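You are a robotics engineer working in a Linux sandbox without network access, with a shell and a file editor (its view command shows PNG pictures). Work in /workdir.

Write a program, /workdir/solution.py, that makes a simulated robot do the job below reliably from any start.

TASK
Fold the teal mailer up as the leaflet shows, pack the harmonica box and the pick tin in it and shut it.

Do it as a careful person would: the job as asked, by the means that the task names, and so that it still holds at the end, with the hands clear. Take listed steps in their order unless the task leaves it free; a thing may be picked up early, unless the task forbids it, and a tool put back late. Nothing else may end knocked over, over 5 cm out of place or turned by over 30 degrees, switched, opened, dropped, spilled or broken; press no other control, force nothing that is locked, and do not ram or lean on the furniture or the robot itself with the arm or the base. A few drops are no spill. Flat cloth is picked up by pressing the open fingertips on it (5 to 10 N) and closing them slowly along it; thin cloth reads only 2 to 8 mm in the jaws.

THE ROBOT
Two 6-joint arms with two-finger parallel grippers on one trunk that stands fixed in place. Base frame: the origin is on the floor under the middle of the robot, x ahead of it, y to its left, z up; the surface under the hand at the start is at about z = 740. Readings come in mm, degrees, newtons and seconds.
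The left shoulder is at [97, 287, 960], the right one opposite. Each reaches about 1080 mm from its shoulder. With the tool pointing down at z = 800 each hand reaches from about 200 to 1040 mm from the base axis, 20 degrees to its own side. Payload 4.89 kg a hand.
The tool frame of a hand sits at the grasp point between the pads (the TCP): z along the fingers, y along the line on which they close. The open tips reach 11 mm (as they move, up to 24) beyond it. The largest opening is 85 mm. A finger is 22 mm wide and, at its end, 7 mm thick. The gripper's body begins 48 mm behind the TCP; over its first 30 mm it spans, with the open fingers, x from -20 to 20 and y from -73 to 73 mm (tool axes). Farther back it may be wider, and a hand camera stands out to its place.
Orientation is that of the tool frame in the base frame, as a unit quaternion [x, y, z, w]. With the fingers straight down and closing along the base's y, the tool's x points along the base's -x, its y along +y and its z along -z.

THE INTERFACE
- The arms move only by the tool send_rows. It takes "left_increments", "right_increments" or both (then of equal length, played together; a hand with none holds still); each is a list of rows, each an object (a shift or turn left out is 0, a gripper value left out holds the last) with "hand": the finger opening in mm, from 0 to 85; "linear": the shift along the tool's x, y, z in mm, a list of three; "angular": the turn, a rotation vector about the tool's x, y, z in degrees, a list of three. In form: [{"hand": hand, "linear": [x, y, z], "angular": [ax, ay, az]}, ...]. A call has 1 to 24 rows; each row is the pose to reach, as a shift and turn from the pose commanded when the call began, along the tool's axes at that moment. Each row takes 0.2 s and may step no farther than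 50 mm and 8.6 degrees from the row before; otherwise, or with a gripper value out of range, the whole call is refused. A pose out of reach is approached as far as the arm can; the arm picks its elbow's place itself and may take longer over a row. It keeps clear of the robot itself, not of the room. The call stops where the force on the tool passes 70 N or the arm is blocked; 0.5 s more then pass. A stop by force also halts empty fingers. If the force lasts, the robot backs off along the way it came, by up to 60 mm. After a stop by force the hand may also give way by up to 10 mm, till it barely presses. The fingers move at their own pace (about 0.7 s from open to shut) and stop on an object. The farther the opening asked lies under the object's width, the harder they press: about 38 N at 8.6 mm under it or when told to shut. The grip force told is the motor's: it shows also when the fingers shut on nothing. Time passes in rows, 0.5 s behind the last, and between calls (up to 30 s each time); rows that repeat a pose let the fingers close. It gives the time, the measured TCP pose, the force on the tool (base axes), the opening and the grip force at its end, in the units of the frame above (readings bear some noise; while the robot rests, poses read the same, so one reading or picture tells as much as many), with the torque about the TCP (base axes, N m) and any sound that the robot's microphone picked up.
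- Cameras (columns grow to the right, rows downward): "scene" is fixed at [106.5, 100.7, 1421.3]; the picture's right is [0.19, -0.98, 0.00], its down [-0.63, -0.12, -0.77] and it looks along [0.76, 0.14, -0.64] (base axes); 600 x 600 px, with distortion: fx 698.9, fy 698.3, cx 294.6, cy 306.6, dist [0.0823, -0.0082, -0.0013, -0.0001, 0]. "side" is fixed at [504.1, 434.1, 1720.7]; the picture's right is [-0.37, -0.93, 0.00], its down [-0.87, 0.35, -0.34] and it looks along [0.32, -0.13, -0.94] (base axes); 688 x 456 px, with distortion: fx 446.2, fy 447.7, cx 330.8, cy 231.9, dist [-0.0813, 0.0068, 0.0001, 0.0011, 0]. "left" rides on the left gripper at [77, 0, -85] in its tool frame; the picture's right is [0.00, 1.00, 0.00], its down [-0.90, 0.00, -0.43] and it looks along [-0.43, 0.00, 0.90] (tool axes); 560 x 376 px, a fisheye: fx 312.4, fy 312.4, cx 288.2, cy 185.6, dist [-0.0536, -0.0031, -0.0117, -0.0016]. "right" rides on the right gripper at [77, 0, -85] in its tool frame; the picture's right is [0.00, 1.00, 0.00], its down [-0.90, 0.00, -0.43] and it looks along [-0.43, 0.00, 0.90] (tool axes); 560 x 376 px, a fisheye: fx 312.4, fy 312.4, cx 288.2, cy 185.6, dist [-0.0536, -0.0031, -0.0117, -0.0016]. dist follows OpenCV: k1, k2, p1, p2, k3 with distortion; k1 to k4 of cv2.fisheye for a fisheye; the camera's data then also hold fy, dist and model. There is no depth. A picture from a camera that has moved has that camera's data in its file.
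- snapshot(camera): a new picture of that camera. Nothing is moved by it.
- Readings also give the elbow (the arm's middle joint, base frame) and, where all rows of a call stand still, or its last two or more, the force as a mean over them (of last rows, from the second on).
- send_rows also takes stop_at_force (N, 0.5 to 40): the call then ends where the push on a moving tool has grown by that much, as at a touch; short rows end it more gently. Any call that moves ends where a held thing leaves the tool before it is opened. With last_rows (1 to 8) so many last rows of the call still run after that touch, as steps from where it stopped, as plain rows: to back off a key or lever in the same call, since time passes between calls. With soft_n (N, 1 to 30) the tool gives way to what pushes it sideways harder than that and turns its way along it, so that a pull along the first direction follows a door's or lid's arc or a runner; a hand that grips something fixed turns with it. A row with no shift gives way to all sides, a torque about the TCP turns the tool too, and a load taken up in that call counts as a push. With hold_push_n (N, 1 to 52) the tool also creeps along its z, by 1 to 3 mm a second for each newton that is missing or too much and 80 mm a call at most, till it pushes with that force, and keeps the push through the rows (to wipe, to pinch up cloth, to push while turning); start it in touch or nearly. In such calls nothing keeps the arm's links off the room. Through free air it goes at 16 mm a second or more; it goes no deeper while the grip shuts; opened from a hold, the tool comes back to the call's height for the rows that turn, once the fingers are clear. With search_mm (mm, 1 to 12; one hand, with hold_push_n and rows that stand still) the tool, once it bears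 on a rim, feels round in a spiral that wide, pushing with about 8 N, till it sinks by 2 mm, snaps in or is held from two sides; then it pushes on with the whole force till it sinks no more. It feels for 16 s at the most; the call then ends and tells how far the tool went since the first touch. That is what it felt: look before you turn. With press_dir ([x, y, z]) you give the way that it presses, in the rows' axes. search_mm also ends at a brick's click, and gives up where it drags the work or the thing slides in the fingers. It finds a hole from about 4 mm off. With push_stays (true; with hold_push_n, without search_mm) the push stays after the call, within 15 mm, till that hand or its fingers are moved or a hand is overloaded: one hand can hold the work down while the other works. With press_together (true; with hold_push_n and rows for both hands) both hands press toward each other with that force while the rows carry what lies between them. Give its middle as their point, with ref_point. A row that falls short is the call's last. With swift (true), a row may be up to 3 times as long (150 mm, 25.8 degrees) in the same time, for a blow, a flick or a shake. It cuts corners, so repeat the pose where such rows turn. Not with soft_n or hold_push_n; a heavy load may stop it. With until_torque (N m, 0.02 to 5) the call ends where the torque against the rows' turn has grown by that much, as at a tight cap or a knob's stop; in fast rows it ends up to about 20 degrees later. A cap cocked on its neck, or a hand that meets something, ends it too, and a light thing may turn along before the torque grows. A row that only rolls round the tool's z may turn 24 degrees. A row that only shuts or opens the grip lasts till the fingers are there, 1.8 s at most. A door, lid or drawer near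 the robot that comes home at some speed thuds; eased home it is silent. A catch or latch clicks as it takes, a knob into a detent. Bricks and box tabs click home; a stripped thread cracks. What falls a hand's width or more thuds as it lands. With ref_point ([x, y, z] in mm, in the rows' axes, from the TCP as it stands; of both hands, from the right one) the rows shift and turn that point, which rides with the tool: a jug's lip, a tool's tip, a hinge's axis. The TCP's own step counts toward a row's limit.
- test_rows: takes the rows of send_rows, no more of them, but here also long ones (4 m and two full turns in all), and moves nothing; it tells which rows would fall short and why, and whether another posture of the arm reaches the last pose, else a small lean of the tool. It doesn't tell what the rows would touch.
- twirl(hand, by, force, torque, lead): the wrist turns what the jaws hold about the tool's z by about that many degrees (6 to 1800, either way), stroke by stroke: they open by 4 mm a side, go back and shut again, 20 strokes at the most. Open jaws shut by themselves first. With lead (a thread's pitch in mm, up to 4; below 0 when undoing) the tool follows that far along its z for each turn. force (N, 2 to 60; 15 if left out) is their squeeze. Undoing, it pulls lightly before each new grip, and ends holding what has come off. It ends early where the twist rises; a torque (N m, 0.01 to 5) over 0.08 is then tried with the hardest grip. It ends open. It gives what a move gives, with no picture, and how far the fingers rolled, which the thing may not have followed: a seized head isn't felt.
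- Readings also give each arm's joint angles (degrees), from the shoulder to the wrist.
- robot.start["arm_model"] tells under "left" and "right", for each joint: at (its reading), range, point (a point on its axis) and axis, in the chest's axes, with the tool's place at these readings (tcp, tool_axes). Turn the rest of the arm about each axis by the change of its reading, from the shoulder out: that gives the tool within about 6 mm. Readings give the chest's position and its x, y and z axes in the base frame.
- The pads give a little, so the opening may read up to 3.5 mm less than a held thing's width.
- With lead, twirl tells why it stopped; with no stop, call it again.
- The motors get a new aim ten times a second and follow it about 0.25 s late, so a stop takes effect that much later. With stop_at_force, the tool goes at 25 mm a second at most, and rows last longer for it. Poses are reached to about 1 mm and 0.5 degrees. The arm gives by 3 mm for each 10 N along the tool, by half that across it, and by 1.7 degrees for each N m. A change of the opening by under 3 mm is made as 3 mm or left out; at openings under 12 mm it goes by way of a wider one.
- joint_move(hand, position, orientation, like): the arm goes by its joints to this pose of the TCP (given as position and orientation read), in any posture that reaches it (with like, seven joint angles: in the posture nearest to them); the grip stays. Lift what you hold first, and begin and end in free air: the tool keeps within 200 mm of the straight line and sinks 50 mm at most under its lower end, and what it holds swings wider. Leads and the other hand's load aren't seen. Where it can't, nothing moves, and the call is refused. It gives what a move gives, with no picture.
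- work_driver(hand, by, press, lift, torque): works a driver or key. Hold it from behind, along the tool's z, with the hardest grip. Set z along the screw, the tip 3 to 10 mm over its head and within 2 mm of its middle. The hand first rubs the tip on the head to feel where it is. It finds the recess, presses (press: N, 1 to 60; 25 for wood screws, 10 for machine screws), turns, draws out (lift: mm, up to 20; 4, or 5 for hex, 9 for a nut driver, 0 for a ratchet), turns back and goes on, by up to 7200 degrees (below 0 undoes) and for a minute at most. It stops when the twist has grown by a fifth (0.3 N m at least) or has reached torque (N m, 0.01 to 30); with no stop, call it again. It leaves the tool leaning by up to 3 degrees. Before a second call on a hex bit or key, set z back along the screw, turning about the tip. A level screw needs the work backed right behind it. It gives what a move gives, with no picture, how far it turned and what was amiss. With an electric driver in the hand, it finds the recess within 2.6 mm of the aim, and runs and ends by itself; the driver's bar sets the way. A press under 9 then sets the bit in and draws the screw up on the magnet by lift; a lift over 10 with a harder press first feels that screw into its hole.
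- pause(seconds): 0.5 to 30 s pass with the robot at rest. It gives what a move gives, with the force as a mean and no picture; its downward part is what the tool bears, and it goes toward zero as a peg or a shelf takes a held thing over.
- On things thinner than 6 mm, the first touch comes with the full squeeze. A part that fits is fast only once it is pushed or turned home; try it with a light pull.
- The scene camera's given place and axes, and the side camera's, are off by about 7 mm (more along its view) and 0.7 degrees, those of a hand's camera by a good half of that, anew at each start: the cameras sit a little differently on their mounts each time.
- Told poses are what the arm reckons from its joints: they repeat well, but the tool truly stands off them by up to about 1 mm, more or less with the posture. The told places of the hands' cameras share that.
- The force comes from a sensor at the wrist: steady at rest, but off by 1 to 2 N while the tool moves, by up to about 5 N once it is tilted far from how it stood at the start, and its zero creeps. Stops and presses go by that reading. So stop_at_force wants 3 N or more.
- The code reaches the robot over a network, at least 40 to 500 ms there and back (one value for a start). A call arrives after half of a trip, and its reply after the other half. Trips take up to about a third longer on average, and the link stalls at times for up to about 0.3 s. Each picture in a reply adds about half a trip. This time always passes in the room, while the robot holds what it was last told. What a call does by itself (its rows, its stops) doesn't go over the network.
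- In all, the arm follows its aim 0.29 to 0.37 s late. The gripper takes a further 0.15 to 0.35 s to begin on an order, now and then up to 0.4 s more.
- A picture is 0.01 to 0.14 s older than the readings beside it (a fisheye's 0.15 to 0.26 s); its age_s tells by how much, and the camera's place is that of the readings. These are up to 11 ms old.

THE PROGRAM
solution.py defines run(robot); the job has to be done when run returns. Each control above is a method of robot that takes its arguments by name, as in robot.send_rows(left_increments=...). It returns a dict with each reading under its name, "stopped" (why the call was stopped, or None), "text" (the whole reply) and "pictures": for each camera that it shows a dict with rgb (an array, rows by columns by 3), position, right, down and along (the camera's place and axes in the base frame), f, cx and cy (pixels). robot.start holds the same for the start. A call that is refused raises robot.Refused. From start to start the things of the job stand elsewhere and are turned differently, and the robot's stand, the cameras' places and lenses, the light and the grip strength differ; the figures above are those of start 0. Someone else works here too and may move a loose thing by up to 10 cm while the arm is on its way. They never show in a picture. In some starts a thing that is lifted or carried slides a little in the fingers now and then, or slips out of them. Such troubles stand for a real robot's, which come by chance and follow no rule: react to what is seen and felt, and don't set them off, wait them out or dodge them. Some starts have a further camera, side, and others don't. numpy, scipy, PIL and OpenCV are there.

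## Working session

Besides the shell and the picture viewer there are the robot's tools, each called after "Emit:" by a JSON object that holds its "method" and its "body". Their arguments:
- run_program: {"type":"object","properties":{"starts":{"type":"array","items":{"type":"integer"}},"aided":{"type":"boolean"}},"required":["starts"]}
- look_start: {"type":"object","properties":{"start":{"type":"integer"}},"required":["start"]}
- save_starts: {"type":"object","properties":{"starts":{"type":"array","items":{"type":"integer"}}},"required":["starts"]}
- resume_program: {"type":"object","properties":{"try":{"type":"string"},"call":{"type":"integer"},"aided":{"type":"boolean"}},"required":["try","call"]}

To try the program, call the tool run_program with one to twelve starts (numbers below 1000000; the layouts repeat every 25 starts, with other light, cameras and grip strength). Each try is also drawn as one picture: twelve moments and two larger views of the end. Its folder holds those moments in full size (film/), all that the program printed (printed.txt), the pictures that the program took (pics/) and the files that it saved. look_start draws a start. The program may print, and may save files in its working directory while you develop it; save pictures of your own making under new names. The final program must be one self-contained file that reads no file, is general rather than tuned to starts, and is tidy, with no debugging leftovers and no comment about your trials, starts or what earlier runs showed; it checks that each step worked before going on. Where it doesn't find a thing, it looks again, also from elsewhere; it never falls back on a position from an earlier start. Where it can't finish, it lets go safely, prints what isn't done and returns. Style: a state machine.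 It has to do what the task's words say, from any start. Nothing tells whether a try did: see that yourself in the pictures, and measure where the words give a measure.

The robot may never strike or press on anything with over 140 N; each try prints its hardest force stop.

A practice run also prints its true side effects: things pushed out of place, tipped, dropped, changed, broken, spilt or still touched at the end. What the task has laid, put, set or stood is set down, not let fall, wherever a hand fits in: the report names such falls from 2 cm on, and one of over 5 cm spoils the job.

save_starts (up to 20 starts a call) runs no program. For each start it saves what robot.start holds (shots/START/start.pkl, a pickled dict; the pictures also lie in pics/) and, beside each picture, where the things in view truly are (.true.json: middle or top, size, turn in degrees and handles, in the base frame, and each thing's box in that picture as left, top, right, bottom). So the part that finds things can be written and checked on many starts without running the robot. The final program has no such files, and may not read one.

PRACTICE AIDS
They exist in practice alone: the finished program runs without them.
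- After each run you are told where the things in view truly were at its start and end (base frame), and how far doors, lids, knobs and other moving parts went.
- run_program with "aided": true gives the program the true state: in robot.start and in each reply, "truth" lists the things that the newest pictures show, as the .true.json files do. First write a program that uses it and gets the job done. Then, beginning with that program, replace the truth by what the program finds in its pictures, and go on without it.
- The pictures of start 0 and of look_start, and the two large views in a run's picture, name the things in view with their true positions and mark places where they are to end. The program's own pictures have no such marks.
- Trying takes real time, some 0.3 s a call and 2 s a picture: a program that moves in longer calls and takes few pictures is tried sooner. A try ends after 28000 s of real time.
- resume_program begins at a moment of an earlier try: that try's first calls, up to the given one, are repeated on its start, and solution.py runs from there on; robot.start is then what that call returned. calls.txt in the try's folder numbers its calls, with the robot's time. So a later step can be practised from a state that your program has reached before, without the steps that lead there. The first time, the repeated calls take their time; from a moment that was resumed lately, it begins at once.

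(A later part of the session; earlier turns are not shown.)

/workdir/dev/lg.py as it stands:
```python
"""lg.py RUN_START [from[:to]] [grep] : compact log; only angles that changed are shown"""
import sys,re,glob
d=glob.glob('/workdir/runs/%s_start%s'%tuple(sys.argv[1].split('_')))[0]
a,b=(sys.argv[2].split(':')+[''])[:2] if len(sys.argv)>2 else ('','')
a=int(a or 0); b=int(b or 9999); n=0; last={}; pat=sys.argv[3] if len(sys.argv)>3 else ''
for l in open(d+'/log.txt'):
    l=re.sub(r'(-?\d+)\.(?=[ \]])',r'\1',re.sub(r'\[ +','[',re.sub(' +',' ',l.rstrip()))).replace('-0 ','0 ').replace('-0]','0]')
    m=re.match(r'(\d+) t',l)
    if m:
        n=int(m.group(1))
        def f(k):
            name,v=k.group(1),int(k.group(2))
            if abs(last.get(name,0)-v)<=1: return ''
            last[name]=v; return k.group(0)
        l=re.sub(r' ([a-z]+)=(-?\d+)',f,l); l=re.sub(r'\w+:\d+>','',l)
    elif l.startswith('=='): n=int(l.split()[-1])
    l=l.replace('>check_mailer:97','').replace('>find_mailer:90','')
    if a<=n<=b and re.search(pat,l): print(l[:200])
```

Emit:
{"method": "run_program", "body": {"starts": [137,127,133,142,134,141,122,124], "aided": true}}

```text
start 137: the program ran to its end; ended at 193 s after 121 calls; force stops 0; side effects: none; picture: runs/033_start137/film.png
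truly, at the start (base frame, mm): teal mailer middle [762.0, 335.0, 741.0], turned -176.0 degrees; harmonica box middle [1044.0, 557.0, 750.0], turned -70.0 degrees; teal mailer inside top [762.0, 331.0, 743.0], turned -176.0 degrees; pick tin middle [575.0, 135.0, 748.0], turned 68.0 degrees; yellow patch plug middle [654.0, -68.0, 747.0], turned -43.0 degrees; yellow patch plug middle [682.0, -96.0, 747.0], turned -43.0 degrees; yellow patch lead middle [581.0, -169.0, 743.0]; blue patch plug middle [710.0, -124.0, 747.0], turned -43.0 degrees; teal mailer right lid wing middle [680.0, 178.0, 741.0], turned to 0.0 degrees (shut 90.0, open 0.0); teal mailer right front ear middle [657.0, 401.0, 741.0], turned to -0.0 degrees (shut 90.0, open 0.0); blue patch plug middle [739.0, -152.0, 747.0], turned -43.0 degrees; teal mailer tuck flap middle [779.0, 114.0, 741.0], turned to -0.0 degrees (shut 90.0, open 0.0); teal mailer right inner wall middle [582.0, 321.0, 741.0], turned to -0.0 degrees (shut 90.0, open 0.0); blue patch lead middle [637.0, -225.0, 743.0]; teal mailer right wall top middle [615.0, 324.0, 741.0], turned to -0.0 degrees (shut 90.0, open 0.0); teal mailer right back ear middle [668.0, 253.0, 741.0], turned to 0.0 degrees (shut 90.0, open 0.0)
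truly, at the end (base frame, mm): teal mailer middle [536.0, 192.0, 741.0], turned -135.0 degrees; harmonica box middle [1044.0, 557.0, 750.0], turned -70.0 degrees; teal mailer inside top [539.0, 189.0, 743.0], turned -135.0 degrees; pick tin middle [376.0, -66.0, 748.0], turned 70.0 degrees; teal mailer tuck flap middle [610.0, 117.0, 900.0], turned to 1.5 degrees (shut 90.0, open 0.0); teal mailer left lid wing middle [668.0, 192.0, 830.0], turned to 0.1 degrees (shut 90.0, open 0.0); teal mailer left front ear middle [574.0, 294.0, 770.0], turned to 0.1 degrees (shut 90.0, open 0.0); teal mailer lid middle [602.0, 125.0, 830.0], turned to 31.3 degrees (shut 90.0, open 0.0); teal mailer right lid wing middle [536.0, 59.0, 830.0], turned to -1.3 degrees (shut 90.0, open 0.0); teal mailer front wall middle [504.0, 224.0, 772.0], turned to 90.0 degrees (shut 90.0, open 0.0); teal mailer left back ear middle [652.0, 216.0, 763.0], turned to 0.1 degrees (shut 90.0, open 0.0); teal mailer left outer wall middle [616.0, 272.0, 742.0], turned to 0.7 degrees (shut 90.0, open 0.0); teal mailer left wall top middle [640.0, 296.0, 742.0], turned to 0.1 degrees (shut 90.0, open 0.0); teal mailer right wall top middle [479.0, 135.0, 802.0], turned to 94.7 degrees (shut 90.0, open 0.0); teal mailer left inner wall middle [664.0, 319.0, 743.0], turned to 0.1 degrees (shut 90.0, open 0.0); teal mailer back wall middle [582.0, 145.0, 764.0], turned to 48.4 degrees (shut 90.0, open 0.0)
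truly, parts that move: teal mailer right lid wing turns from 90 (shut) to 0 (open) degrees: 0 at the start, -1.5 to 0.1 on the way, -1.3 at the end; teal mailer right front ear turns from 90 (shut) to 0 (open) degrees: -0 at the start, -0 to 89.5 on the way, 89.4 at the end; teal mailer tuck flap turns from 90 (shut) to 0 (open) degrees: -0 at the start, -0 to 1.5 on the way, 1.5 at the end; teal mailer right inner wall turns from 90 (shut) to 0 (open) degrees: -0 at the start, -0 to 109.6 on the way, 84.6 at the end; teal mailer right wall top turns from 90 (shut) to 0 (open) degrees: -0 at the start, -0 to 98.4 on the way, 94.7 at the end; teal mailer right back ear turns from 90 (shut) to 0 (open) degrees: 0 at the start, 0 to 89.5 on the way, 89.1 at the end; teal mailer back wall turns from 90 (shut) to 0 (open) degrees: -0 at the start, -0.1 to 57.2 on the way, 48.4 at the end; teal mailer lid turns from 90 (shut) to 0 (open) degrees: -0 at the start, -0.3 to 31.3 on the way, 31.3 at the end
raise back: the back wall does not stay up
raise back: the back wall does not stay up
raise back: the back wall does not stay up
raise back: the back wall does not stay up
Not done: folding the mailer, packing the pick tin, packing the harmonica box, shutting the lid
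t=193 f=90 b=48 l=31 t=2 lfe=0 lbe=0 lw=0 lo=1 lt=0 li=0 rfe=89 rbe=89 rw=-1 ro=90 rt=95 ri=85

start 127: the program ran to its end; ended at 220 s after 127 calls; force stops 0; side effects: none; picture: runs/033_start127/film.png
truly, at the start (base frame, mm): teal mailer middle [767.0, 331.0, 741.0], turned -128.0 degrees; harmonica box middle [1040.0, 521.0, 750.0], turned 9.0 degrees; teal mailer inside top [770.0, 329.0, 743.0], turned -128.0 degrees; pick tin middle [592.0, 90.0, 748.0], turned 23.0 degrees; yellow patch plug middle [654.0, -68.0, 747.0], turned -43.0 degrees; yellow patch plug middle [682.0, -96.0, 747.0], turned -43.0 degrees; yellow patch lead middle [581.0, -169.0, 743.0]; blue patch plug middle [710.0, -124.0, 747.0], turned -43.0 degrees; teal mailer right inner wall middle [655.0, 189.0, 741.0], turned to -0.0 degrees (shut 90.0, open 0.0); blue patch plug middle [739.0, -152.0, 747.0], turned -43.0 degrees; teal mailer front wall middle [707.0, 378.0, 741.0], turned to 0.0 degrees (shut 90.0, open 0.0); teal mailer right wall top middle [676.0, 215.0, 741.0], turned to -0.0 degrees (shut 90.0, open 0.0); blue patch lead middle [637.0, -225.0, 743.0]; teal mailer left front ear middle [770.0, 456.0, 741.0], turned to -0.0 degrees (shut 90.0, open 0.0); teal mailer right front ear middle [647.0, 299.0, 741.0], turned to -0.0 degrees (shut 90.0, open 0.0); purple patch plug middle [767.0, -181.0, 747.0], turned -43.0 degrees
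truly, at the end (base frame, mm): teal mailer middle [539.0, 193.0, 741.0], turned -135.0 degrees; harmonica box middle [1040.0, 521.0, 750.0], turned 9.0 degrees; teal mailer inside top [542.0, 191.0, 743.0], turned -135.0 degrees; pick tin middle [378.0, -65.0, 748.0], turned 70.0 degrees; teal mailer tuck flap middle [614.0, 118.0, 900.0], turned to 1.5 degrees (shut 90.0, open 0.0); teal mailer left lid wing middle [672.0, 193.0, 830.0], turned to 0.0 degrees (shut 90.0, open 0.0); teal mailer left front ear middle [578.0, 296.0, 770.0], turned to 0.1 degrees (shut 90.0, open 0.0); teal mailer lid middle [605.0, 127.0, 831.0], turned to 31.0 degrees (shut 90.0, open 0.0); teal mailer front wall middle [507.0, 226.0, 772.0], turned to 90.1 degrees (shut 90.0, open 0.0); teal mailer right lid wing middle [539.0, 60.0, 830.0], turned to -1.3 degrees (shut 90.0, open 0.0); teal mailer left back ear middle [655.0, 218.0, 763.0], turned to 0.1 degrees (shut 90.0, open 0.0); teal mailer left outer wall middle [620.0, 274.0, 742.0], turned to 0.8 degrees (shut 90.0, open 0.0); teal mailer right wall top middle [482.0, 137.0, 802.0], turned to 90.9 degrees (shut 90.0, open 0.0); teal mailer left wall top middle [644.0, 298.0, 742.0], turned to 0.1 degrees (shut 90.0, open 0.0); teal mailer back wall middle [585.0, 147.0, 765.0], turned to 48.7 degrees (shut 90.0, open 0.0); teal mailer left inner wall middle [667.0, 321.0, 743.0], turned to 0.1 degrees (shut 90.0, open 0.0)
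truly, parts that move: teal mailer right inner wall turns from 90 (shut) to 0 (open) degrees: -0 at the start, -0 to 104.2 on the way, 88.4 at the end; teal mailer front wall turns from 90 (shut) to 0 (open) degrees: 0 at the start, -0.2 to 90.2 on the way, 90.1 at the end; teal mailer right wall top turns from 90 (shut) to 0 (open) degrees: -0 at the start, -0 to 98.5 on the way, 90.9 at the end; teal mailer left front ear turns from 90 (shut) to 0 (open) degrees: -0 at the start, -0 to 0.1 on the way, 0.1 at the end; teal mailer right front ear turns from 90 (shut) to 0 (open) degrees: -0 at the start, -0 to 89.4 on the way, 89.4 at the end; teal mailer back wall turns from 90 (shut) to 0 (open) degrees: -0 at the start, -0 to 57 on the way, 48.7 at the end; teal mailer right back ear turns from 90 (shut) to 0 (open) degrees: 0 at the start, 0 to 89.2 on the way, 89 at the end; teal mailer lid turns from 90 (shut) to 0 (open) degrees: -0 at the start, -0.7 to 31 on the way, 31 at the end
park tin: the right hand's grip reads 34.4 mm
raise back: the back wall does not stay up
raise back: the back wall does not stay up
raise back: the back wall does not stay up
raise back: the back wall does not stay up
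Not done: folding the mailer, packing the pick tin, packing the harmonica box, shutting the lid
t=220 f=90 b=49 l=31 t=2 lfe=0 lbe=0 lw=0 lo=1 lt=0 li=0 rfe=89 rbe=89 rw=-1 ro=90 rt=91 ri=88

start 133: the program ran to its end; ended at 230 s after 129 calls; force stops 0; side effects: none; picture: runs/033_start133/film.png
truly, at the start (base frame, mm): teal mailer middle [799.0, 234.0, 741.0], turned -69.0 degrees; harmonica box middle [1016.0, 604.0, 750.0], turned 104.0 degrees; teal mailer inside top [803.0, 236.0, 743.0], turned -69.0 degrees; pick tin middle [568.0, 87.0, 748.0], turned 83.0 degrees; yellow patch plug middle [689.0, -103.0, 747.0], turned -43.0 degrees; yellow patch plug middle [717.0, -131.0, 747.0], turned -43.0 degrees; yellow patch lead middle [616.0, -205.0, 743.0]; blue patch plug middle [746.0, -159.0, 747.0], turned -43.0 degrees; blue patch plug middle [774.0, -188.0, 747.0], turned -43.0 degrees; blue patch lead middle [673.0, -261.0, 743.0]; purple patch plug middle [802.0, -216.0, 747.0], turned -43.0 degrees; purple patch lead middle [730.0, -318.0, 743.0]; purple patch plug middle [830.0, -244.0, 747.0], turned -43.0 degrees; teal mailer right front ear middle [764.0, 115.0, 741.0], turned to -0.0 degrees (shut 90.0, open 0.0); teal mailer right inner wall middle [863.0, 65.0, 741.0], turned to -0.0 degrees (shut 90.0, open 0.0); teal mailer left front ear middle [694.0, 301.0, 741.0], turned to -0.0 degrees (shut 90.0, open 0.0)
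truly, at the end (base frame, mm): teal mailer middle [572.0, 157.0, 741.0], turned -135.0 degrees; harmonica box middle [1016.0, 604.0, 750.0], turned 104.0 degrees; teal mailer inside top [575.0, 154.0, 743.0], turned -135.0 degrees; pick tin middle [411.0, -100.0, 748.0], turned -110.0 degrees; teal mailer tuck flap middle [647.0, 82.0, 900.0], turned to 1.5 degrees (shut 90.0, open 0.0); teal mailer left lid wing middle [704.0, 158.0, 830.0], turned to 0.1 degrees (shut 90.0, open 0.0); teal mailer left front ear middle [610.0, 260.0, 770.0], turned to 0.1 degrees (shut 90.0, open 0.0); teal mailer lid middle [638.0, 91.0, 831.0], turned to 30.8 degrees (shut 90.0, open 0.0); teal mailer right lid wing middle [572.0, 24.0, 830.0], turned to -1.3 degrees (shut 90.0, open 0.0); teal mailer front wall middle [540.0, 189.0, 772.0], turned to 89.9 degrees (shut 90.0, open 0.0); teal mailer left back ear middle [688.0, 182.0, 763.0], turned to 0.0 degrees (shut 90.0, open 0.0); teal mailer left outer wall middle [652.0, 238.0, 742.0], turned to 0.6 degrees (shut 90.0, open 0.0); teal mailer left wall top middle [676.0, 262.0, 742.0], turned to 0.1 degrees (shut 90.0, open 0.0); teal mailer right wall top middle [515.0, 100.0, 802.0], turned to 91.0 degrees (shut 90.0, open 0.0); teal mailer left inner wall middle [700.0, 285.0, 743.0], turned to -0.0 degrees (shut 90.0, open 0.0); teal mailer back wall middle [618.0, 111.0, 765.0], turned to 48.7 degrees (shut 90.0, open 0.0)
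truly, parts that move: teal mailer right front ear turns from 90 (shut) to 0 (open) degrees: -0 at the start, -0 to 89.4 on the way, 89.4 at the end; teal mailer right inner wall turns from 90 (shut) to 0 (open) degrees: -0 at the start, -0 to 108.6 on the way, 88.3 at the end; teal mailer left front ear turns from 90 (shut) to 0 (open) degrees: -0 at the start, -0 to 0.1 on the way, 0.1 at the end; teal mailer back wall turns from 90 (shut) to 0 (open) degrees: -0 at the start, -0 to 57.5 on the way, 48.7 at the end; teal mailer front wall turns from 90 (shut) to 0 (open) degrees: 0 at the start, 0 to 90 on the way, 89.9 at the end; teal mailer left outer wall turns from 90 (shut) to 0 (open) degrees: -0 at the start, -0 to 0.9 on the way, 0.6 at the end; teal mailer left back ear turns from 90 (shut) to 0 (open) degrees: 0 at the start, 0 to 0.1 on the way, 0 at the end; teal mailer left wall top turns from 90 (shut) to 0 (open) degrees: -0 at the start, -0 to 0.1 on the way, 0.1 at the end
raise back: the back wall does not stay up
raise back: the back wall does not stay up
raise back: the back wall does not stay up
raise back: the back wall does not stay up
Not done: folding the mailer, packing the pick tin, packing the harmonica box, shutting the lid
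t=230 f=90 b=49 l=31 t=2 lfe=0 lbe=0 lw=0 lo=1 lt=0 li=-0 rfe=89 rbe=89 rw=-1 ro=90 rt=91 ri=88

start 142: the program ran to its end; ended at 225 s after 123 calls; force stops 0; side effects: none; picture: runs/033_start142/film.png
truly, at the start (base frame, mm): teal mailer middle [777.0, 398.0, 741.0], turned -167.0 degrees; harmonica box middle [1035.0, 610.0, 750.0], turned 70.0 degrees; teal mailer inside top [778.0, 394.0, 743.0], turned -167.0 degrees; pick tin middle [552.0, 113.0, 748.0], turned -86.0 degrees; yellow patch lead middle [581.0, -98.0, 743.0]; yellow patch plug middle [654.0, 3.0, 747.0], turned -43.0 degrees; teal mailer right inner wall middle [601.0, 357.0, 741.0], turned to -0.0 degrees (shut 90.0, open 0.0); yellow patch plug middle [682.0, -25.0, 747.0], turned -43.0 degrees; teal mailer right wall top middle [633.0, 365.0, 741.0], turned to -0.0 degrees (shut 90.0, open 0.0); teal mailer right front ear middle [663.0, 448.0, 741.0], turned to -0.0 degrees (shut 90.0, open 0.0); blue patch plug middle [710.0, -53.0, 747.0], turned -43.0 degrees; blue patch lead middle [637.0, -155.0, 743.0]; teal mailer right outer wall middle [666.0, 372.0, 741.0], turned to -0.0 degrees (shut 90.0, open 0.0); blue patch plug middle [739.0, -82.0, 747.0], turned -43.0 degrees
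truly, at the end (base frame, mm): teal mailer middle [500.0, 228.0, 741.0], turned -135.0 degrees; harmonica box middle [1035.0, 610.0, 750.0], turned 70.0 degrees; teal mailer inside top [503.0, 225.0, 743.0], turned -135.0 degrees; pick tin middle [340.0, -29.0, 748.0], turned 70.0 degrees; teal mailer tuck flap middle [575.0, 152.0, 900.0], turned to 1.5 degrees (shut 90.0, open 0.0); teal mailer left lid wing middle [633.0, 227.0, 830.0], turned to 0.0 degrees (shut 90.0, open 0.0); teal mailer left front ear middle [539.0, 330.0, 770.0], turned to 0.1 degrees (shut 90.0, open 0.0); teal mailer lid middle [566.0, 161.0, 830.0], turned to 31.1 degrees (shut 90.0, open 0.0); teal mailer right lid wing middle [500.0, 94.0, 830.0], turned to -1.3 degrees (shut 90.0, open 0.0); teal mailer front wall middle [468.0, 260.0, 772.0], turned to 90.0 degrees (shut 90.0, open 0.0); teal mailer left back ear middle [616.0, 252.0, 763.0], turned to 0.1 degrees (shut 90.0, open 0.0); teal mailer left outer wall middle [581.0, 308.0, 742.0], turned to 0.8 degrees (shut 90.0, open 0.0); teal mailer left wall top middle [605.0, 332.0, 742.0], turned to 0.1 degrees (shut 90.0, open 0.0); teal mailer right wall top middle [443.0, 171.0, 802.0], turned to 94.1 degrees (shut 90.0, open 0.0); teal mailer left inner wall middle [628.0, 355.0, 743.0], turned to 0.0 degrees (shut 90.0, open 0.0); teal mailer back wall middle [547.0, 181.0, 764.0], turned to 48.5 degrees (shut 90.0, open 0.0)
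truly, parts that move: teal mailer right inner wall turns from 90 (shut) to 0 (open) degrees: -0 at the start, -0 to 106.8 on the way, 85.2 at the end; teal mailer right wall top turns from 90 (shut) to 0 (open) degrees: -0 at the start, -0 to 98.5 on the way, 94.1 at the end; teal mailer right front ear turns from 90 (shut) to 0 (open) degrees: -0 at the start, -0 to 89.5 on the way, 89.4 at the end; teal mailer right outer wall turns from 90 (shut) to 0 (open) degrees: -0 at the start, -0 to 90.1 on the way, 89.5 at the end; teal mailer back wall turns from 90 (shut) to 0 (open) degrees: -0 at the start, -0 to 56.8 on the way, 48.5 at the end; teal mailer left back ear turns from 90 (shut) to 0 (open) degrees: 0 at the start, 0 to 0.1 on the way, 0.1 at the end; teal mailer right back ear turns from 90 (shut) to 0 (open) degrees: 0 at the start, 0 to 89.5 on the way, 89.1 at the end; teal mailer lid turns from 90 (shut) to 0 (open) degrees: -0 at the start, -0.6 to 31.1 on the way, 31.1 at the end
raise back: the back wall does not stay up
raise back: the back wall does not stay up
raise back: the back wall does not stay up
raise back: the back wall does not stay up
Not done: folding the mailer, packing the pick tin, packing the harmonica box, shutting the lid
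t=225 f=90 b=48 l=31 t=2 lfe=0 lbe=0 lw=0 lo=1 lt=0 li=0 rfe=89 rbe=89 rw=-1 ro=90 rt=94 ri=85

start 134: the program ran to its end; ended at 64 s after 57 calls; force stops 0; side effects: none; picture: runs/033_start134/film.png
truly, at the start (base frame, mm): teal mailer middle [801.0, 291.0, 741.0], turned -85.0 degrees; harmonica box middle [1051.0, 517.0, 750.0], turned 70.0 degrees; teal mailer inside top [805.0, 291.0, 743.0], turned -85.0 degrees; pick tin middle [576.0, 96.0, 748.0], turned -5.0 degrees; yellow patch plug middle [654.0, -68.0, 747.0], turned -43.0 degrees; yellow patch plug middle [682.0, -96.0, 747.0], turned -43.0 degrees; yellow patch lead middle [581.0, -169.0, 743.0]; blue patch plug middle [710.0, -124.0, 747.0], turned -43.0 degrees; blue patch plug middle [739.0, -152.0, 747.0], turned -43.0 degrees; blue patch lead middle [637.0, -225.0, 743.0]; purple patch plug middle [767.0, -181.0, 747.0], turned -43.0 degrees; teal mailer right front ear middle [734.0, 185.0, 741.0], turned to -0.0 degrees (shut 90.0, open 0.0); teal mailer left front ear middle [718.0, 384.0, 741.0], turned to -0.0 degrees (shut 90.0, open 0.0); teal mailer right inner wall middle [815.0, 110.0, 741.0], turned to -0.0 degrees (shut 90.0, open 0.0); teal mailer right wall top middle [813.0, 143.0, 741.0], turned to -0.0 degrees (shut 90.0, open 0.0); purple patch lead middle [694.0, -282.0, 743.0]
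truly, at the end (base frame, mm): teal mailer middle [801.0, 291.0, 741.0], turned -85.0 degrees; harmonica box middle [1051.0, 517.0, 750.0], turned 70.0 degrees; teal mailer inside top [805.0, 291.0, 743.0], turned -85.0 degrees; pick tin middle [576.0, 96.0, 748.0], turned -5.0 degrees; teal mailer back wall middle [877.0, 297.0, 741.0], turned to -0.0 degrees (shut 90.0, open 0.0); teal mailer front wall middle [725.0, 285.0, 741.0], turned to 0.0 degrees (shut 90.0, open 0.0); teal mailer left outer wall middle [791.0, 404.0, 741.0], turned to -0.0 degrees (shut 90.0, open 0.0); teal mailer left back ear middle [867.0, 396.0, 741.0], turned to 0.0 degrees (shut 90.0, open 0.0); teal mailer right outer wall middle [810.0, 177.0, 741.0], turned to -0.0 degrees (shut 90.0, open 0.0); teal mailer left front ear middle [718.0, 384.0, 741.0], turned to -0.0 degrees (shut 90.0, open 0.0); teal mailer right back ear middle [883.0, 197.0, 741.0], turned to 0.0 degrees (shut 90.0, open 0.0); teal mailer right front ear middle [734.0, 185.0, 741.0], turned to -0.0 degrees (shut 90.0, open 0.0); teal mailer lid middle [951.0, 303.0, 741.0], turned to -0.0 degrees (shut 90.0, open 0.0); teal mailer left wall top middle [789.0, 438.0, 741.0], turned to -0.0 degrees (shut 90.0, open 0.0); teal mailer right wall top middle [813.0, 143.0, 741.0], turned to -0.0 degrees (shut 90.0, open 0.0); teal mailer left lid wing middle [942.0, 396.0, 741.0], turned to 0.0 degrees (shut 90.0, open 0.0)
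truly, parts that move: teal mailer right front ear turns from 90 (shut) to 0 (open) degrees: -0 at the start, -0 to -0 on the way, -0 at the end; teal mailer left front ear turns from 90 (shut) to 0 (open) degrees: -0 at the start, -0 to -0 on the way, -0 at the end; teal mailer right inner wall turns from 90 (shut) to 0 (open) degrees: -0 at the start, -0 to -0 on the way, -0 at the end; teal mailer right wall top turns from 90 (shut) to 0 (open) degrees: -0 at the start, -0 to -0 on the way, -0 at the end; teal mailer back wall turns from 90 (shut) to 0 (open) degrees: -0 at the start, -0 to -0 on the way, -0 at the end; teal mailer front wall turns from 90 (shut) to 0 (open) degrees: 0 at the start, 0 to 0 on the way, 0 at the end; teal mailer left outer wall turns from 90 (shut) to 0 (open) degrees: -0 at the start, -0 to -0 on the way, -0 at the end; teal mailer left back ear turns from 90 (shut) to 0 (open) degrees: 0 at the start, 0 to 0 on the way, 0 at the end
park tin: the pick tin is not found
park tin: the pick tin is not found
park tin: the pick tin is not found
park tin: the pick tin is not found
Not done: folding the mailer, packing the pick tin, packing the harmonica box, shutting the lid
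t=63 f=0 b=-0 l=-0 lfe=-0 lbe=0 lw=0 lo=-0 lt=-0 rfe=-0 rbe=0 ro=-0 rt=-0 ri=-0

start 141: the program ran to its end; ended at 220 s after 120 calls; force stops 0; side effects: none; picture: runs/033_start141/film.png
truly, at the start (base frame, mm): teal mailer middle [725.0, 263.0, 741.0], turned 165.0 degrees; harmonica box middle [994.0, 565.0, 750.0], turned 115.0 degrees; teal mailer inside top [724.0, 259.0, 743.0], turned 165.0 degrees; pick tin middle [544.0, 81.0, 748.0], turned 148.0 degrees; teal mailer right inner wall middle [550.0, 310.0, 741.0], turned to -0.0 degrees (shut 90.0, open 0.0); teal mailer tuck flap middle [668.0, 49.0, 741.0], turned to -0.0 degrees (shut 90.0, open 0.0); yellow patch plug middle [654.0, -68.0, 747.0], turned -43.0 degrees; teal mailer right wall top middle [582.0, 301.0, 741.0], turned to -0.0 degrees (shut 90.0, open 0.0); teal mailer right lid wing middle [595.0, 142.0, 741.0], turned to 0.0 degrees (shut 90.0, open 0.0); teal mailer right front ear middle [648.0, 360.0, 741.0], turned to -0.0 degrees (shut 90.0, open 0.0); teal mailer right outer wall middle [615.0, 292.0, 741.0], turned to -0.0 degrees (shut 90.0, open 0.0); teal mailer lid middle [686.0, 117.0, 741.0], turned to -0.0 degrees (shut 90.0, open 0.0); yellow patch plug middle [682.0, -96.0, 747.0], turned -43.0 degrees; yellow patch lead middle [581.0, -169.0, 743.0]; teal mailer right back ear middle [610.0, 217.0, 741.0], turned to 0.0 degrees (shut 90.0, open 0.0); blue patch plug middle [710.0, -124.0, 747.0], turned -43.0 degrees
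truly, at the end (base frame, mm): teal mailer middle [537.0, 191.0, 741.0], turned -135.0 degrees; harmonica box middle [994.0, 565.0, 750.0], turned 115.0 degrees; teal mailer inside top [540.0, 188.0, 743.0], turned -135.0 degrees; pick tin middle [377.0, -66.0, 748.0], turned -110.0 degrees; teal mailer tuck flap middle [612.0, 116.0, 900.0], turned to 1.5 degrees (shut 90.0, open 0.0); teal mailer left lid wing middle [670.0, 192.0, 830.0], turned to 0.1 degrees (shut 90.0, open 0.0); teal mailer left front ear middle [575.0, 294.0, 770.0], turned to 0.1 degrees (shut 90.0, open 0.0); teal mailer lid middle [604.0, 125.0, 830.0], turned to 31.1 degrees (shut 90.0, open 0.0); teal mailer right lid wing middle [538.0, 58.0, 830.0], turned to -0.8 degrees (shut 90.0, open 0.0); teal mailer front wall middle [505.0, 223.0, 772.0], turned to 89.9 degrees (shut 90.0, open 0.0); teal mailer left back ear middle [653.0, 216.0, 763.0], turned to 0.1 degrees (shut 90.0, open 0.0); teal mailer left outer wall middle [618.0, 272.0, 742.0], turned to 0.8 degrees (shut 90.0, open 0.0); teal mailer left wall top middle [642.0, 296.0, 742.0], turned to 0.0 degrees (shut 90.0, open 0.0); teal mailer right wall top middle [481.0, 134.0, 802.0], turned to 93.9 degrees (shut 90.0, open 0.0); teal mailer left inner wall middle [665.0, 319.0, 743.0], turned to 0.0 degrees (shut 90.0, open 0.0); teal mailer back wall middle [584.0, 145.0, 764.0], turned to 48.5 degrees (shut 90.0, open 0.0)
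truly, parts that move: teal mailer right inner wall turns from 90 (shut) to 0 (open) degrees: -0 at the start, -0 to 109.6 on the way, 85.4 at the end; teal mailer tuck flap turns from 90 (shut) to 0 (open) degrees: -0 at the start, -0 to 1.5 on the way, 1.5 at the end; teal mailer right wall top turns from 90 (shut) to 0 (open) degrees: -0 at the start, -0 to 98.5 on the way, 93.9 at the end; teal mailer right lid wing turns from 90 (shut) to 0 (open) degrees: 0 at the start, -0.8 to 0.1 on the way, -0.8 at the end; teal mailer right front ear turns from 90 (shut) to 0 (open) degrees: -0 at the start, -0 to 89.4 on the way, 89.4 at the end; teal mailer right outer wall turns from 90 (shut) to 0 (open) degrees: -0 at the start, -0 to 90 on the way, 89.5 at the end; teal mailer lid turns from 90 (shut) to 0 (open) degrees: -0 at the start, -0.3 to 31.1 on the way, 31.1 at the end; teal mailer right back ear turns from 90 (shut) to 0 (open) degrees: 0 at the start, 0 to 89.4 on the way, 89.1 at the end
raise back: the back wall does not stay up
raise back: the back wall does not stay up
raise back: the back wall does not stay up
raise back: the back wall does not stay up
Not done: folding the mailer, packing the pick tin, packing the harmonica box, shutting the lid
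t=220 f=90 b=48 l=31 t=2 lfe=0 lbe=0 lw=0 lo=1 lt=0 li=0 rfe=89 rbe=89 rw=-1 ro=90 rt=94 ri=85

start 122: the program ran to its end; ended at 200 s after 116 calls; force stops 0; side effects: none; picture: runs/033_start122/film.png
truly, at the start (base frame, mm): teal mailer middle [807.0, 317.0, 741.0], turned -165.0 degrees; harmonica box middle [1017.0, 583.0, 750.0], turned 88.0 degrees; teal mailer inside top [808.0, 313.0, 743.0], turned -165.0 degrees; pick tin middle [577.0, 103.0, 748.0], turned 108.0 degrees; yellow patch plug middle [654.0, -68.0, 747.0], turned -43.0 degrees; yellow patch plug middle [682.0, -96.0, 747.0], turned -43.0 degrees; yellow patch lead middle [581.0, -169.0, 743.0]; teal mailer right front ear middle [692.0, 362.0, 741.0], turned to -0.0 degrees (shut 90.0, open 0.0); blue patch plug middle [710.0, -124.0, 747.0], turned -43.0 degrees; blue patch plug middle [739.0, -152.0, 747.0], turned -43.0 degrees; blue patch lead middle [637.0, -225.0, 743.0]; teal mailer front wall middle [787.0, 390.0, 741.0], turned to 0.0 degrees (shut 90.0, open 0.0); teal mailer right inner wall middle [633.0, 269.0, 741.0], turned to -0.0 degrees (shut 90.0, open 0.0); teal mailer right wall top middle [665.0, 278.0, 741.0], turned to -0.0 degrees (shut 90.0, open 0.0); teal mailer right outer wall middle [697.0, 287.0, 741.0], turned to -0.0 degrees (shut 90.0, open 0.0); teal mailer right lid wing middle [756.0, 148.0, 741.0], turned to 0.0 degrees (shut 90.0, open 0.0)
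truly, at the end (base frame, mm): teal mailer middle [537.0, 191.0, 741.0], turned -135.0 degrees; harmonica box middle [1017.0, 583.0, 750.0], turned 88.0 degrees; teal mailer inside top [540.0, 188.0, 743.0], turned -135.0 degrees; pick tin middle [377.0, -66.0, 748.0], turned -110.0 degrees; teal mailer tuck flap middle [612.0, 116.0, 900.0], turned to 1.5 degrees (shut 90.0, open 0.0); teal mailer left lid wing middle [670.0, 191.0, 830.0], turned to 0.1 degrees (shut 90.0, open 0.0); teal mailer left front ear middle [576.0, 294.0, 770.0], turned to 0.3 degrees (shut 90.0, open 0.0); teal mailer lid middle [604.0, 125.0, 830.0], turned to 31.3 degrees (shut 90.0, open 0.0); teal mailer right lid wing middle [537.0, 58.0, 830.0], turned to -1.0 degrees (shut 90.0, open 0.0); teal mailer front wall middle [505.0, 224.0, 772.0], turned to 89.9 degrees (shut 90.0, open 0.0); teal mailer left back ear middle [654.0, 216.0, 763.0], turned to 0.2 degrees (shut 90.0, open 0.0); teal mailer left outer wall middle [618.0, 272.0, 742.0], turned to 0.8 degrees (shut 90.0, open 0.0); teal mailer left wall top middle [642.0, 296.0, 742.0], turned to 0.1 degrees (shut 90.0, open 0.0); teal mailer right wall top middle [481.0, 135.0, 802.0], turned to 94.0 degrees (shut 90.0, open 0.0); teal mailer left inner wall middle [666.0, 319.0, 743.0], turned to 0.0 degrees (shut 90.0, open 0.0); teal mailer back wall middle [584.0, 145.0, 764.0], turned to 48.5 degrees (shut 90.0, open 0.0)
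truly, parts that move: teal mailer right front ear turns from 90 (shut) to 0 (open) degrees: -0 at the start, -0 to 89.4 on the way, 89.4 at the end; teal mailer front wall turns from 90 (shut) to 0 (open) degrees: 0 at the start, -0.4 to 89.9 on the way, 89.9 at the end; teal mailer right inner wall turns from 90 (shut) to 0 (open) degrees: -0 at the start, -0 to 108.9 on the way, 85.3 at the end; teal mailer right wall top turns from 90 (shut) to 0 (open) degrees: -0 at the start, -0 to 98.5 on the way, 94 at the end; teal mailer right outer wall turns from 90 (shut) to 0 (open) degrees: -0 at the start, -0 to 89.9 on the way, 89.5 at the end; teal mailer right lid wing turns from 90 (shut) to 0 (open) degrees: 0 at the start, -1 to 0.1 on the way, -1 at the end; teal mailer back wall turns from 90 (shut) to 0 (open) degrees: -0 at the start, -0 to 58 on the way, 48.5 at the end; teal mailer right back ear turns from 90 (shut) to 0 (open) degrees: 0 at the start, 0 to 89.4 on the way, 89.1 at the end
raise back: the back wall does not stay up
raise back: the back wall does not stay up
raise back: the back wall does not stay up
raise back: the back wall does not stay up
Not done: folding the mailer, packing the pick tin, packing the harmonica box, shutting the lid
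t=200 f=90 b=48 l=31 t=2 lfe=0 lbe=0 lw=0 lo=1 lt=0 li=0 rfe=89 rbe=89 rw=-1 ro=90 rt=94 ri=85

start 124: the program ran to its end; ended at 121 s after 88 calls; force stops 0; side effects: none; picture: runs/033_start124/film.png
truly, at the start (base frame, mm): teal mailer middle [735.0, 338.0, 741.0], turned -159.0 degrees; harmonica box middle [1032.0, 505.0, 750.0], turned -180.0 degrees; teal mailer inside top [737.0, 335.0, 743.0], turned -159.0 degrees; pick tin middle [630.0, 103.0, 748.0], turned -26.0 degrees; teal mailer right front ear middle [616.0, 372.0, 741.0], turned to -0.0 degrees (shut 90.0, open 0.0); teal mailer front wall middle [708.0, 409.0, 741.0], turned to 0.0 degrees (shut 90.0, open 0.0); teal mailer right outer wall middle [629.0, 297.0, 741.0], turned to -0.0 degrees (shut 90.0, open 0.0); teal mailer right wall top middle [597.0, 285.0, 741.0], turned to -0.0 degrees (shut 90.0, open 0.0); teal mailer left front ear middle [801.0, 444.0, 741.0], turned to -0.0 degrees (shut 90.0, open 0.0); yellow patch plug middle [654.0, -68.0, 747.0], turned -43.0 degrees; teal mailer right inner wall middle [567.0, 273.0, 741.0], turned to -0.0 degrees (shut 90.0, open 0.0); yellow patch plug middle [682.0, -96.0, 747.0], turned -43.0 degrees; yellow patch lead middle [581.0, -169.0, 743.0]; blue patch plug middle [710.0, -124.0, 747.0], turned -43.0 degrees; teal mailer right back ear middle [669.0, 233.0, 741.0], turned to 0.0 degrees (shut 90.0, open 0.0); teal mailer left outer wall middle [842.0, 380.0, 741.0], turned to -0.0 degrees (shut 90.0, open 0.0)
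truly, at the end (base frame, mm): teal mailer middle [735.0, 338.0, 741.0], turned -159.0 degrees; harmonica box middle [1032.0, 505.0, 750.0], turned -180.0 degrees; teal mailer inside top [737.0, 335.0, 743.0], turned -159.0 degrees; pick tin middle [373.0, -64.0, 748.0], turned 70.0 degrees; teal mailer back wall middle [763.0, 267.0, 741.0], turned to -0.0 degrees (shut 90.0, open 0.0); yellow patch lead middle [581.0, -169.0, 743.0]; teal mailer left back ear middle [855.0, 305.0, 741.0], turned to 0.0 degrees (shut 90.0, open 0.0); teal mailer right back ear middle [669.0, 233.0, 741.0], turned to 0.0 degrees (shut 90.0, open 0.0); teal mailer lid middle [789.0, 198.0, 741.0], turned to -0.0 degrees (shut 90.0, open 0.0); teal mailer front wall middle [708.0, 409.0, 741.0], turned to 0.0 degrees (shut 90.0, open 0.0); teal mailer left outer wall middle [842.0, 380.0, 741.0], turned to -0.0 degrees (shut 90.0, open 0.0); teal mailer right outer wall middle [629.0, 297.0, 741.0], turned to -0.0 degrees (shut 90.0, open 0.0); teal mailer left lid wing middle [877.0, 233.0, 741.0], turned to 0.0 degrees (shut 90.0, open 0.0); teal mailer right lid wing middle [702.0, 165.0, 741.0], turned to 0.0 degrees (shut 90.0, open 0.0); teal mailer left wall top middle [873.0, 392.0, 741.0], turned to -0.0 degrees (shut 90.0, open 0.0); teal mailer left front ear middle [801.0, 444.0, 741.0], turned to -0.0 degrees (shut 90.0, open 0.0)
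truly, parts that move: teal mailer right front ear turns from 90 (shut) to 0 (open) degrees: -0 at the start, -0 to -0 on the way, -0 at the end; teal mailer front wall turns from 90 (shut) to 0 (open) degrees: 0 at the start, 0 to 0 on the way, 0 at the end; teal mailer right outer wall turns from 90 (shut) to 0 (open) degrees: -0 at the start, -0 to -0 on the way, -0 at the end; teal mailer right wall top turns from 90 (shut) to 0 (open) degrees: -0 at the start, -0 to -0 on the way, -0 at the end; teal mailer left front ear turns from 90 (shut) to 0 (open) degrees: -0 at the start, -0 to -0 on the way, -0 at the end; teal mailer right inner wall turns from 90 (shut) to 0 (open) degrees: -0 at the start, -0 to -0 on the way, -0 at the end; teal mailer right back ear turns from 90 (shut) to 0 (open) degrees: 0 at the start, 0 to 0 on the way, 0 at the end; teal mailer left outer wall turns from 90 (shut) to 0 (open) degrees: -0 at the start, -0 to -0 on the way, -0 at the end
park tin: the pick tin does not stay in place
park tin: the pick tin is not where it was set down
park tin: the pick tin is not where it was set down
park tin: the pick tin is not where it was set down
Not done: folding the mailer, packing the pick tin, packing the harmonica box, shutting the lid
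t=121 f=0 b=-0 l=-0 t=-0 lfe=-0 lbe=0 lw=0 lo=-0 lt=-0 rfe=-0 rbe=0 rw=0 ro=-0 rt=-0 ri=-0
```

```bash
cd /workdir
python3 dev/lg.py 033_137 0:200 | sed -n '/fold_ears side 1/,$p' | cut -c1-230 | head -70
```

```text
== fold_ears side 1 call 55
56 t89 hold_at:191 box[36 69 2] y34 t0 L[-1 0 4] R[0 0 -2] w2.8/0.0 f=90
 see hold_at:194>check_mailer:116 True 1.00 err[0.1 -1.1] y-0.2 moved 1.0 b=39/39 0.2s
60 t94 fold_ears:374 box[2 -1 2] y0 t0 L[1 1 4] R[0 1 -2] w2.8/0.0
61 t99 fold_ears:378 box[2 -1 2] y0 t0 L[-1 1 2] R[0 1 -2] w2.8/0.0 rfe=88
62 t104 fold_ears:378 box[2 -1 2] y0 t0 L[2 2 2] R[1 0 -2] w2.8/0.0 b=43 rbe=59
63 t105 fold_ears:378 box[2 -1 2] y0 t0 L[1 1 3] R[0 0 -2] w2.8/0.0
 see fold_ears:381>check_mailer:116 True 1.00 err[0.6 -1.8] y-0.0 moved 1.3 rfe=85/88 rbe=60/59 0.2s
== raise_side side 1 call 66
67 t108 raise_side:399 box[0 0 1] y0 t0 L[2 0 4] R[0 1 -2] w2.8/0.0 f=48 b=40
68 t112 raise_side:401 box[0 1 2] y0 t0 L[1 -1 8] R[1 1 -1] w2.8/0.0 f=59 rbe=87 ro=87 rt=6 ri=5
69 t113 raise_side:403 box[0 0 1] y0 t0 L[-1 2 6] R[1 1 -1] w3.2/0.0 f=90
 see raise_side:405>check_mailer:116 True 0.99 err[1.3 -3.1] y-0.0 moved 3.1 ro=85/88 0.2s
== roll_side side 1 call 72
73 t118 roll_side:416 box[-1 0 1] y0 t0 L[-3 1 5] R[1 1 1] w2.8/0.0 rt=75
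74 t119 roll_side:422 box[-1 0 1] y0 t0 L[-2 1 5] R[1 0 1] w2.8/46.4 rbe=89 ro=90 rt=77
75 t121 roll_side:423 box[-1 0 1] y0 t0 L[-1 1 5] R[-1 -1 2] w2.8/46.4 rt=98 ri=51
76 t122 roll_side:424 box[1 0 1] y0 t0 L[2 2 6] R[0 -1 0] w2.8/20.8 rt=91 ri=73
77 t123 roll_side:425 box[1 0 2] y0 t0 L[1 1 5] R[1 0 -3] w3.2/11.2 rt=70 ri=107
78 t125 roll_side:426 box[0 0 2] y0 t0 L[0 1 6] R[2 0 -4] w3.2/9.2 ri=110
79 t126 roll_side:429 box[0 0 1] y0 t0 L[0 2 5] R[4 -3 10] w3.2/9.2 rfe=90
80 t128 roll_side:430 box[0 0 1] y0 t0 L[0 2 5] R[0 0 0] w2.8/20.4 rt=76 ri=103
81 t129 roll_side:431 box[0 0 1] y0 t0 L[0 2 5] R[0 0 0] w2.8/20.4
== press_tab side 1 call 81
82 t132 press_tab:437 box[0 0 2] y0 t0 L[2 1 6] R[0 0 0] w3.2/0.0 rt=78 ri=101
83 t135 press_tab:439 box[0 0 1] y0 t0 L[1 2 5] R[0 0 0] w2.8/0.0 rt=95 ri=85 click
84 t137 press_tab:443 box[1 -1 2] y0 t0 L[1 1 4] R[0 1 0] w2.8/0.0
 see press_tab:444>check_mailer:116 True 1.00 err[1.1 -1.3] y0.3 moved 1.5 ro=88/90 rt=84/95 ri=96/85 0.3s
== raise_back side 1 call 87
88 t141 hold_at:191 box[-14 -42 2] y-33 t0 L[1 1 4] R[0 0 0] w2.8/0.0
 see hold_at:194>check_mailer:116 True 1.00 err[1.4 -1.1] y-0.3 moved 1.1 b=39/39 0.2s
92 t145 raise_back:468 box[0 -1 2] y0 t0 L[1 2 4] R[0 0 -2] w2.8/0.0
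93 t150 raise_back:469 box[0 -1 2] y0 t0 L[0 1 4] R[-1 1 -2] w2.8/0.0 b=48
94 t151 raise_back:469 box[0 -1 2] y0 t0 L[0 1 4] R[-1 1 -2] w2.8/0.0
 see raise_back:472>check_mailer:116 True 1.00 err[1.6 -1.3] y-0.0 moved 1.5 b=48/48 l=28/0 t=3/0 0.3s
!! SETBACK the back wall does not stay up
98 t154 let_go:213 box[0 -1 2] y0 t0 L[0 1 3] R[-1 0 -2] w2.8/0.0
== raise_back side 1 call 98
99 t157 raise_back:468 box[0 -1 2] y0 t0 L[0 1 4] R[0 0 -2] w2.8/0.0 l=28
100 t164 raise_back:469 box[0 -1 2] y0 t0 L[0 1 4] R[0 1 -2] w2.8/0.0
101 t164 raise_back:469 box[0 -1 2] y0 t0 L[0 1 5] R[-1 1 -2] w2.8/0.0
 see raise_back:472>check_mailer:116 True 1.00 err[1.7 -1.3] y-0.1 moved 1.5 b=48/48 l=30/28 t=2/1 0.3s
!! SETBACK the back wall does not stay up
105 t167 let_go:213 box[0 -1 2] y0 t0 L[0 2 4] R[-1 0 -2] w2.8/0.0
== raise_back side 1 call 105
106 t169 raise_back:468 box[0 -1 2] y0 t0 L[0 2 5] R[0 1 -2] w2.8/0.0
107 t175 raise_back:469 box[0 -1 2] y0 t0 L[0 1 4] R[-1 1 -2] w2.8/0.0
108 t176 raise_back:469 box[0 -1 2] y0 t0 L[0 1 4] R[-1 1 -2] w2.8/0.0
 see raise_back:472>check_mailer:116 True 1.00 err[1.7 -1.2] y-0.0 moved 1.5 b=48/48 l=31/29 t=3/2 0.3s
!! SETBACK the back wall does not stay up
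112 t178 let_go:213 box[0 -1 2] y0 t0 L[0 1 5] R[0 0 -2] w2.8/0.0
== raise_back side 1 call 112
113 t180 raise_back:468 box[0 -1 2] y0 t0 L[0 1 4] R[0 0 -2] w2.8/0.0 l=30
114 t186 raise_back:469 box[0 -1 2] y0 t0 L[0 1 4] R[-1 1 -2] w2.8/0.0
115 t187 raise_back:469 box[0 -1 2] y0 t0 L[0 1 4] R[-1 1 -2] w2.8/0.0
 see raise_back:472>check_mailer:116 True 1.00 err[1.7 -1.3] y-0.1 moved 1.6 b=48/48 l=32/30 t=2/2 0.3s
!! SETBACK the back wall does not stay up
119 t189 let_go:206 box[0 -1 1] y0 t0 L[-1 1 -2] R[-1 1 -3] w22.8/0.0
120 t191 let_go:213 box[0 -1 1] y0 t0 L[-1 1 -2] R[-1 0 -3] w22.8/0.0
121 t193 let_go:213 box[0 -1 1] y0 t0 L[-1 2 -2] R[0 1 -3] w22.8/0.0
```

```bash
cd /workdir && diff tmp/src_030/e_poses.py src/e_poses.py; sed -n 290,355p src/f_job.py
```

```text
4a5,6
> WING_RELEASE = ((20, [(47, 91, 17)] * 2), (44, [(52, 95, 38)] * 4 + [(78, 99, 38), (140, 125, 38)]))
> LID_PRESS = ((68, 10), (73, 3), (79, 0), (85, 0), (90, 0))
43a46,50
> def ear_view(side):
>     """From here the camera sees an ear that sticks out against the table, beside the side flap."""
>     return tips_at(vec(side * 170, 40, 105), tool_axes((-side * 0.58, -0.32, -0.75), -Y))
> 
> 
64,65c71,72
< def wall_top_press(side, z):
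<     return touching(vec(side * 79, -8, z), tool_axes((-0.2 * side, 0.25, -1), -Y), -Z)
---
> def wall_top_press(side, x, z):
>     return touching(vec(side * x, -8, z), tool_axes((-0.2 * side, 0.25, -1), -Y), -Z)
87a95,99
> 
> 
> def packing_hand(hand, width, x, y, z, tilt):
>     """The hand with an item that lies along the mailer, tilted forward to clear the lid."""
>     return tips_at(vec(x, y, z), rotation(X * tilt) @ pointing_down(90 if hand == "right" else 0), width)
        return self.park_tin

    def park_tin(self):
        """Set the tin aside, off the stretch of the table's edge that the folding needs."""
        self.find_item(self.tin, "right")
        width = self.pick(self.tin, "right", lengthwise=False)
        place = apply(self.table, ITEM_PLACE["right"])
        pose = tips_at(place + Z * (self.tin.height - 11.5), pointing_down(70), width)
        self.arms.move({"right": [raised(self.load, 18), raised(pose, 18), raised(pose, 4), pose, pose]})
        self.arms.set_fingers("right", width + 20)
        self.load = None
        self.tin.put(planar(*place[:2], 70))
        self.arms.move({"right": [raised(pose, 95)] * 3})
        if not self.see_item(self.tin, self.look("right"), (self.tin.pose(), 100, 100)):
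            raise Setback("the pick tin is not where it was set down")
        return self.lay_at_edge

    def lay_at_edge(self):
        """Turn and slide the blank until its front wall juts out over the table's edge."""
        for _ in range(10):
            self.find_mailer()
            place = inverse(self.table) @ self.box
            turn, off = -yaw_of(place), EDGE_PLACE[:3, 3] - place[:3, 3]
            if abs(turn) < 6 and abs(off[0]) < 35 and abs(off[1]) < 10:
                return self.crease_back
            hub = apply(self.box, HUB)
            goal = apply(self.table @ EDGE_PLACE, HUB + Y * (15 if abs(turn) > 35 else 0))
            if abs(turn) < 5 or np.linalg.norm(goal - hub) > 110:
                press = tips_at(hub, pointing_down(0))
                self.drag({"left": press}, [shift(*(1.1 * (goal - hub)))], 9)
                self.mailer.put(shift(*(goal - hub)) @ self.box)
                continue
            turn = float(np.clip(1.15 * turn, -55, 55))
            across = rotation(Z * (yaw_of(self.table) + 192 - turn / 2)) @ X
            presses = {hand: touching(hub - side * 100 * across, tool_axes(side * 0.3 * across - Z, -X), -Z)
                       for side, hand in SIDE_NAME.items()}
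            self.drag(presses, [shift(*(part * (goal - hub))) @ about(hub, Z, part * turn)
                                for part in steps(0, 1, 0.15)], 9)
            self.mailer.put(shift(*(goal - hub)) @ about(hub, Z, 0.75 * turn) @ self.box)
        raise Setback("the blank does not come to the table's edge")

    def crease_back(self):
        """Pinch the front wall, pin the back wall and swing the floor up against it."""
        pinch, seen = self.front_frame() @ front_pinch(-1), self.box
        flat = self.folds["back"] < 25

        def anchor(*heights):
            return {"right": [back_anchor(height) for height in heights]} if flat else {}

        def swing(start, end):
            return [crease("back", -angle) @ self.grip for angle in steps(start, end, 6.5)]

        way_in = [raised(crease("front", 45) @ backed(pinch, 30), 150), raised(backed(pinch, 60), 40)]
        self.move({"left": way_in + [backed(pinch, 55)] * 2, **anchor(170, 110)}, {"left": 30})
        self.check_mailer()
        if distance(seen, self.box) > 6:
            raise Setback("the blank has moved")
        self.move({"left": [pinch] * 2, **anchor(25)}, {"right": 0}, speed=30)
        self.pinch_front("left")
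        self.loose["back"] = range(0, 60, 8)
        if flat:
            self.move(anchor(3, -6, -6), speed=15)
            self.move({"left": swing(0, 102) + swing(102, 102) + swing(102, 58)})
            away = back_anchor(0)
            self.move({"right": [backed(away, 15), shift(130, 0, 30) @ away, shift(200, -20, 150) @ away]})
            self.move({"left": swing(58, 0) + swing(0, 0) * 2})
```

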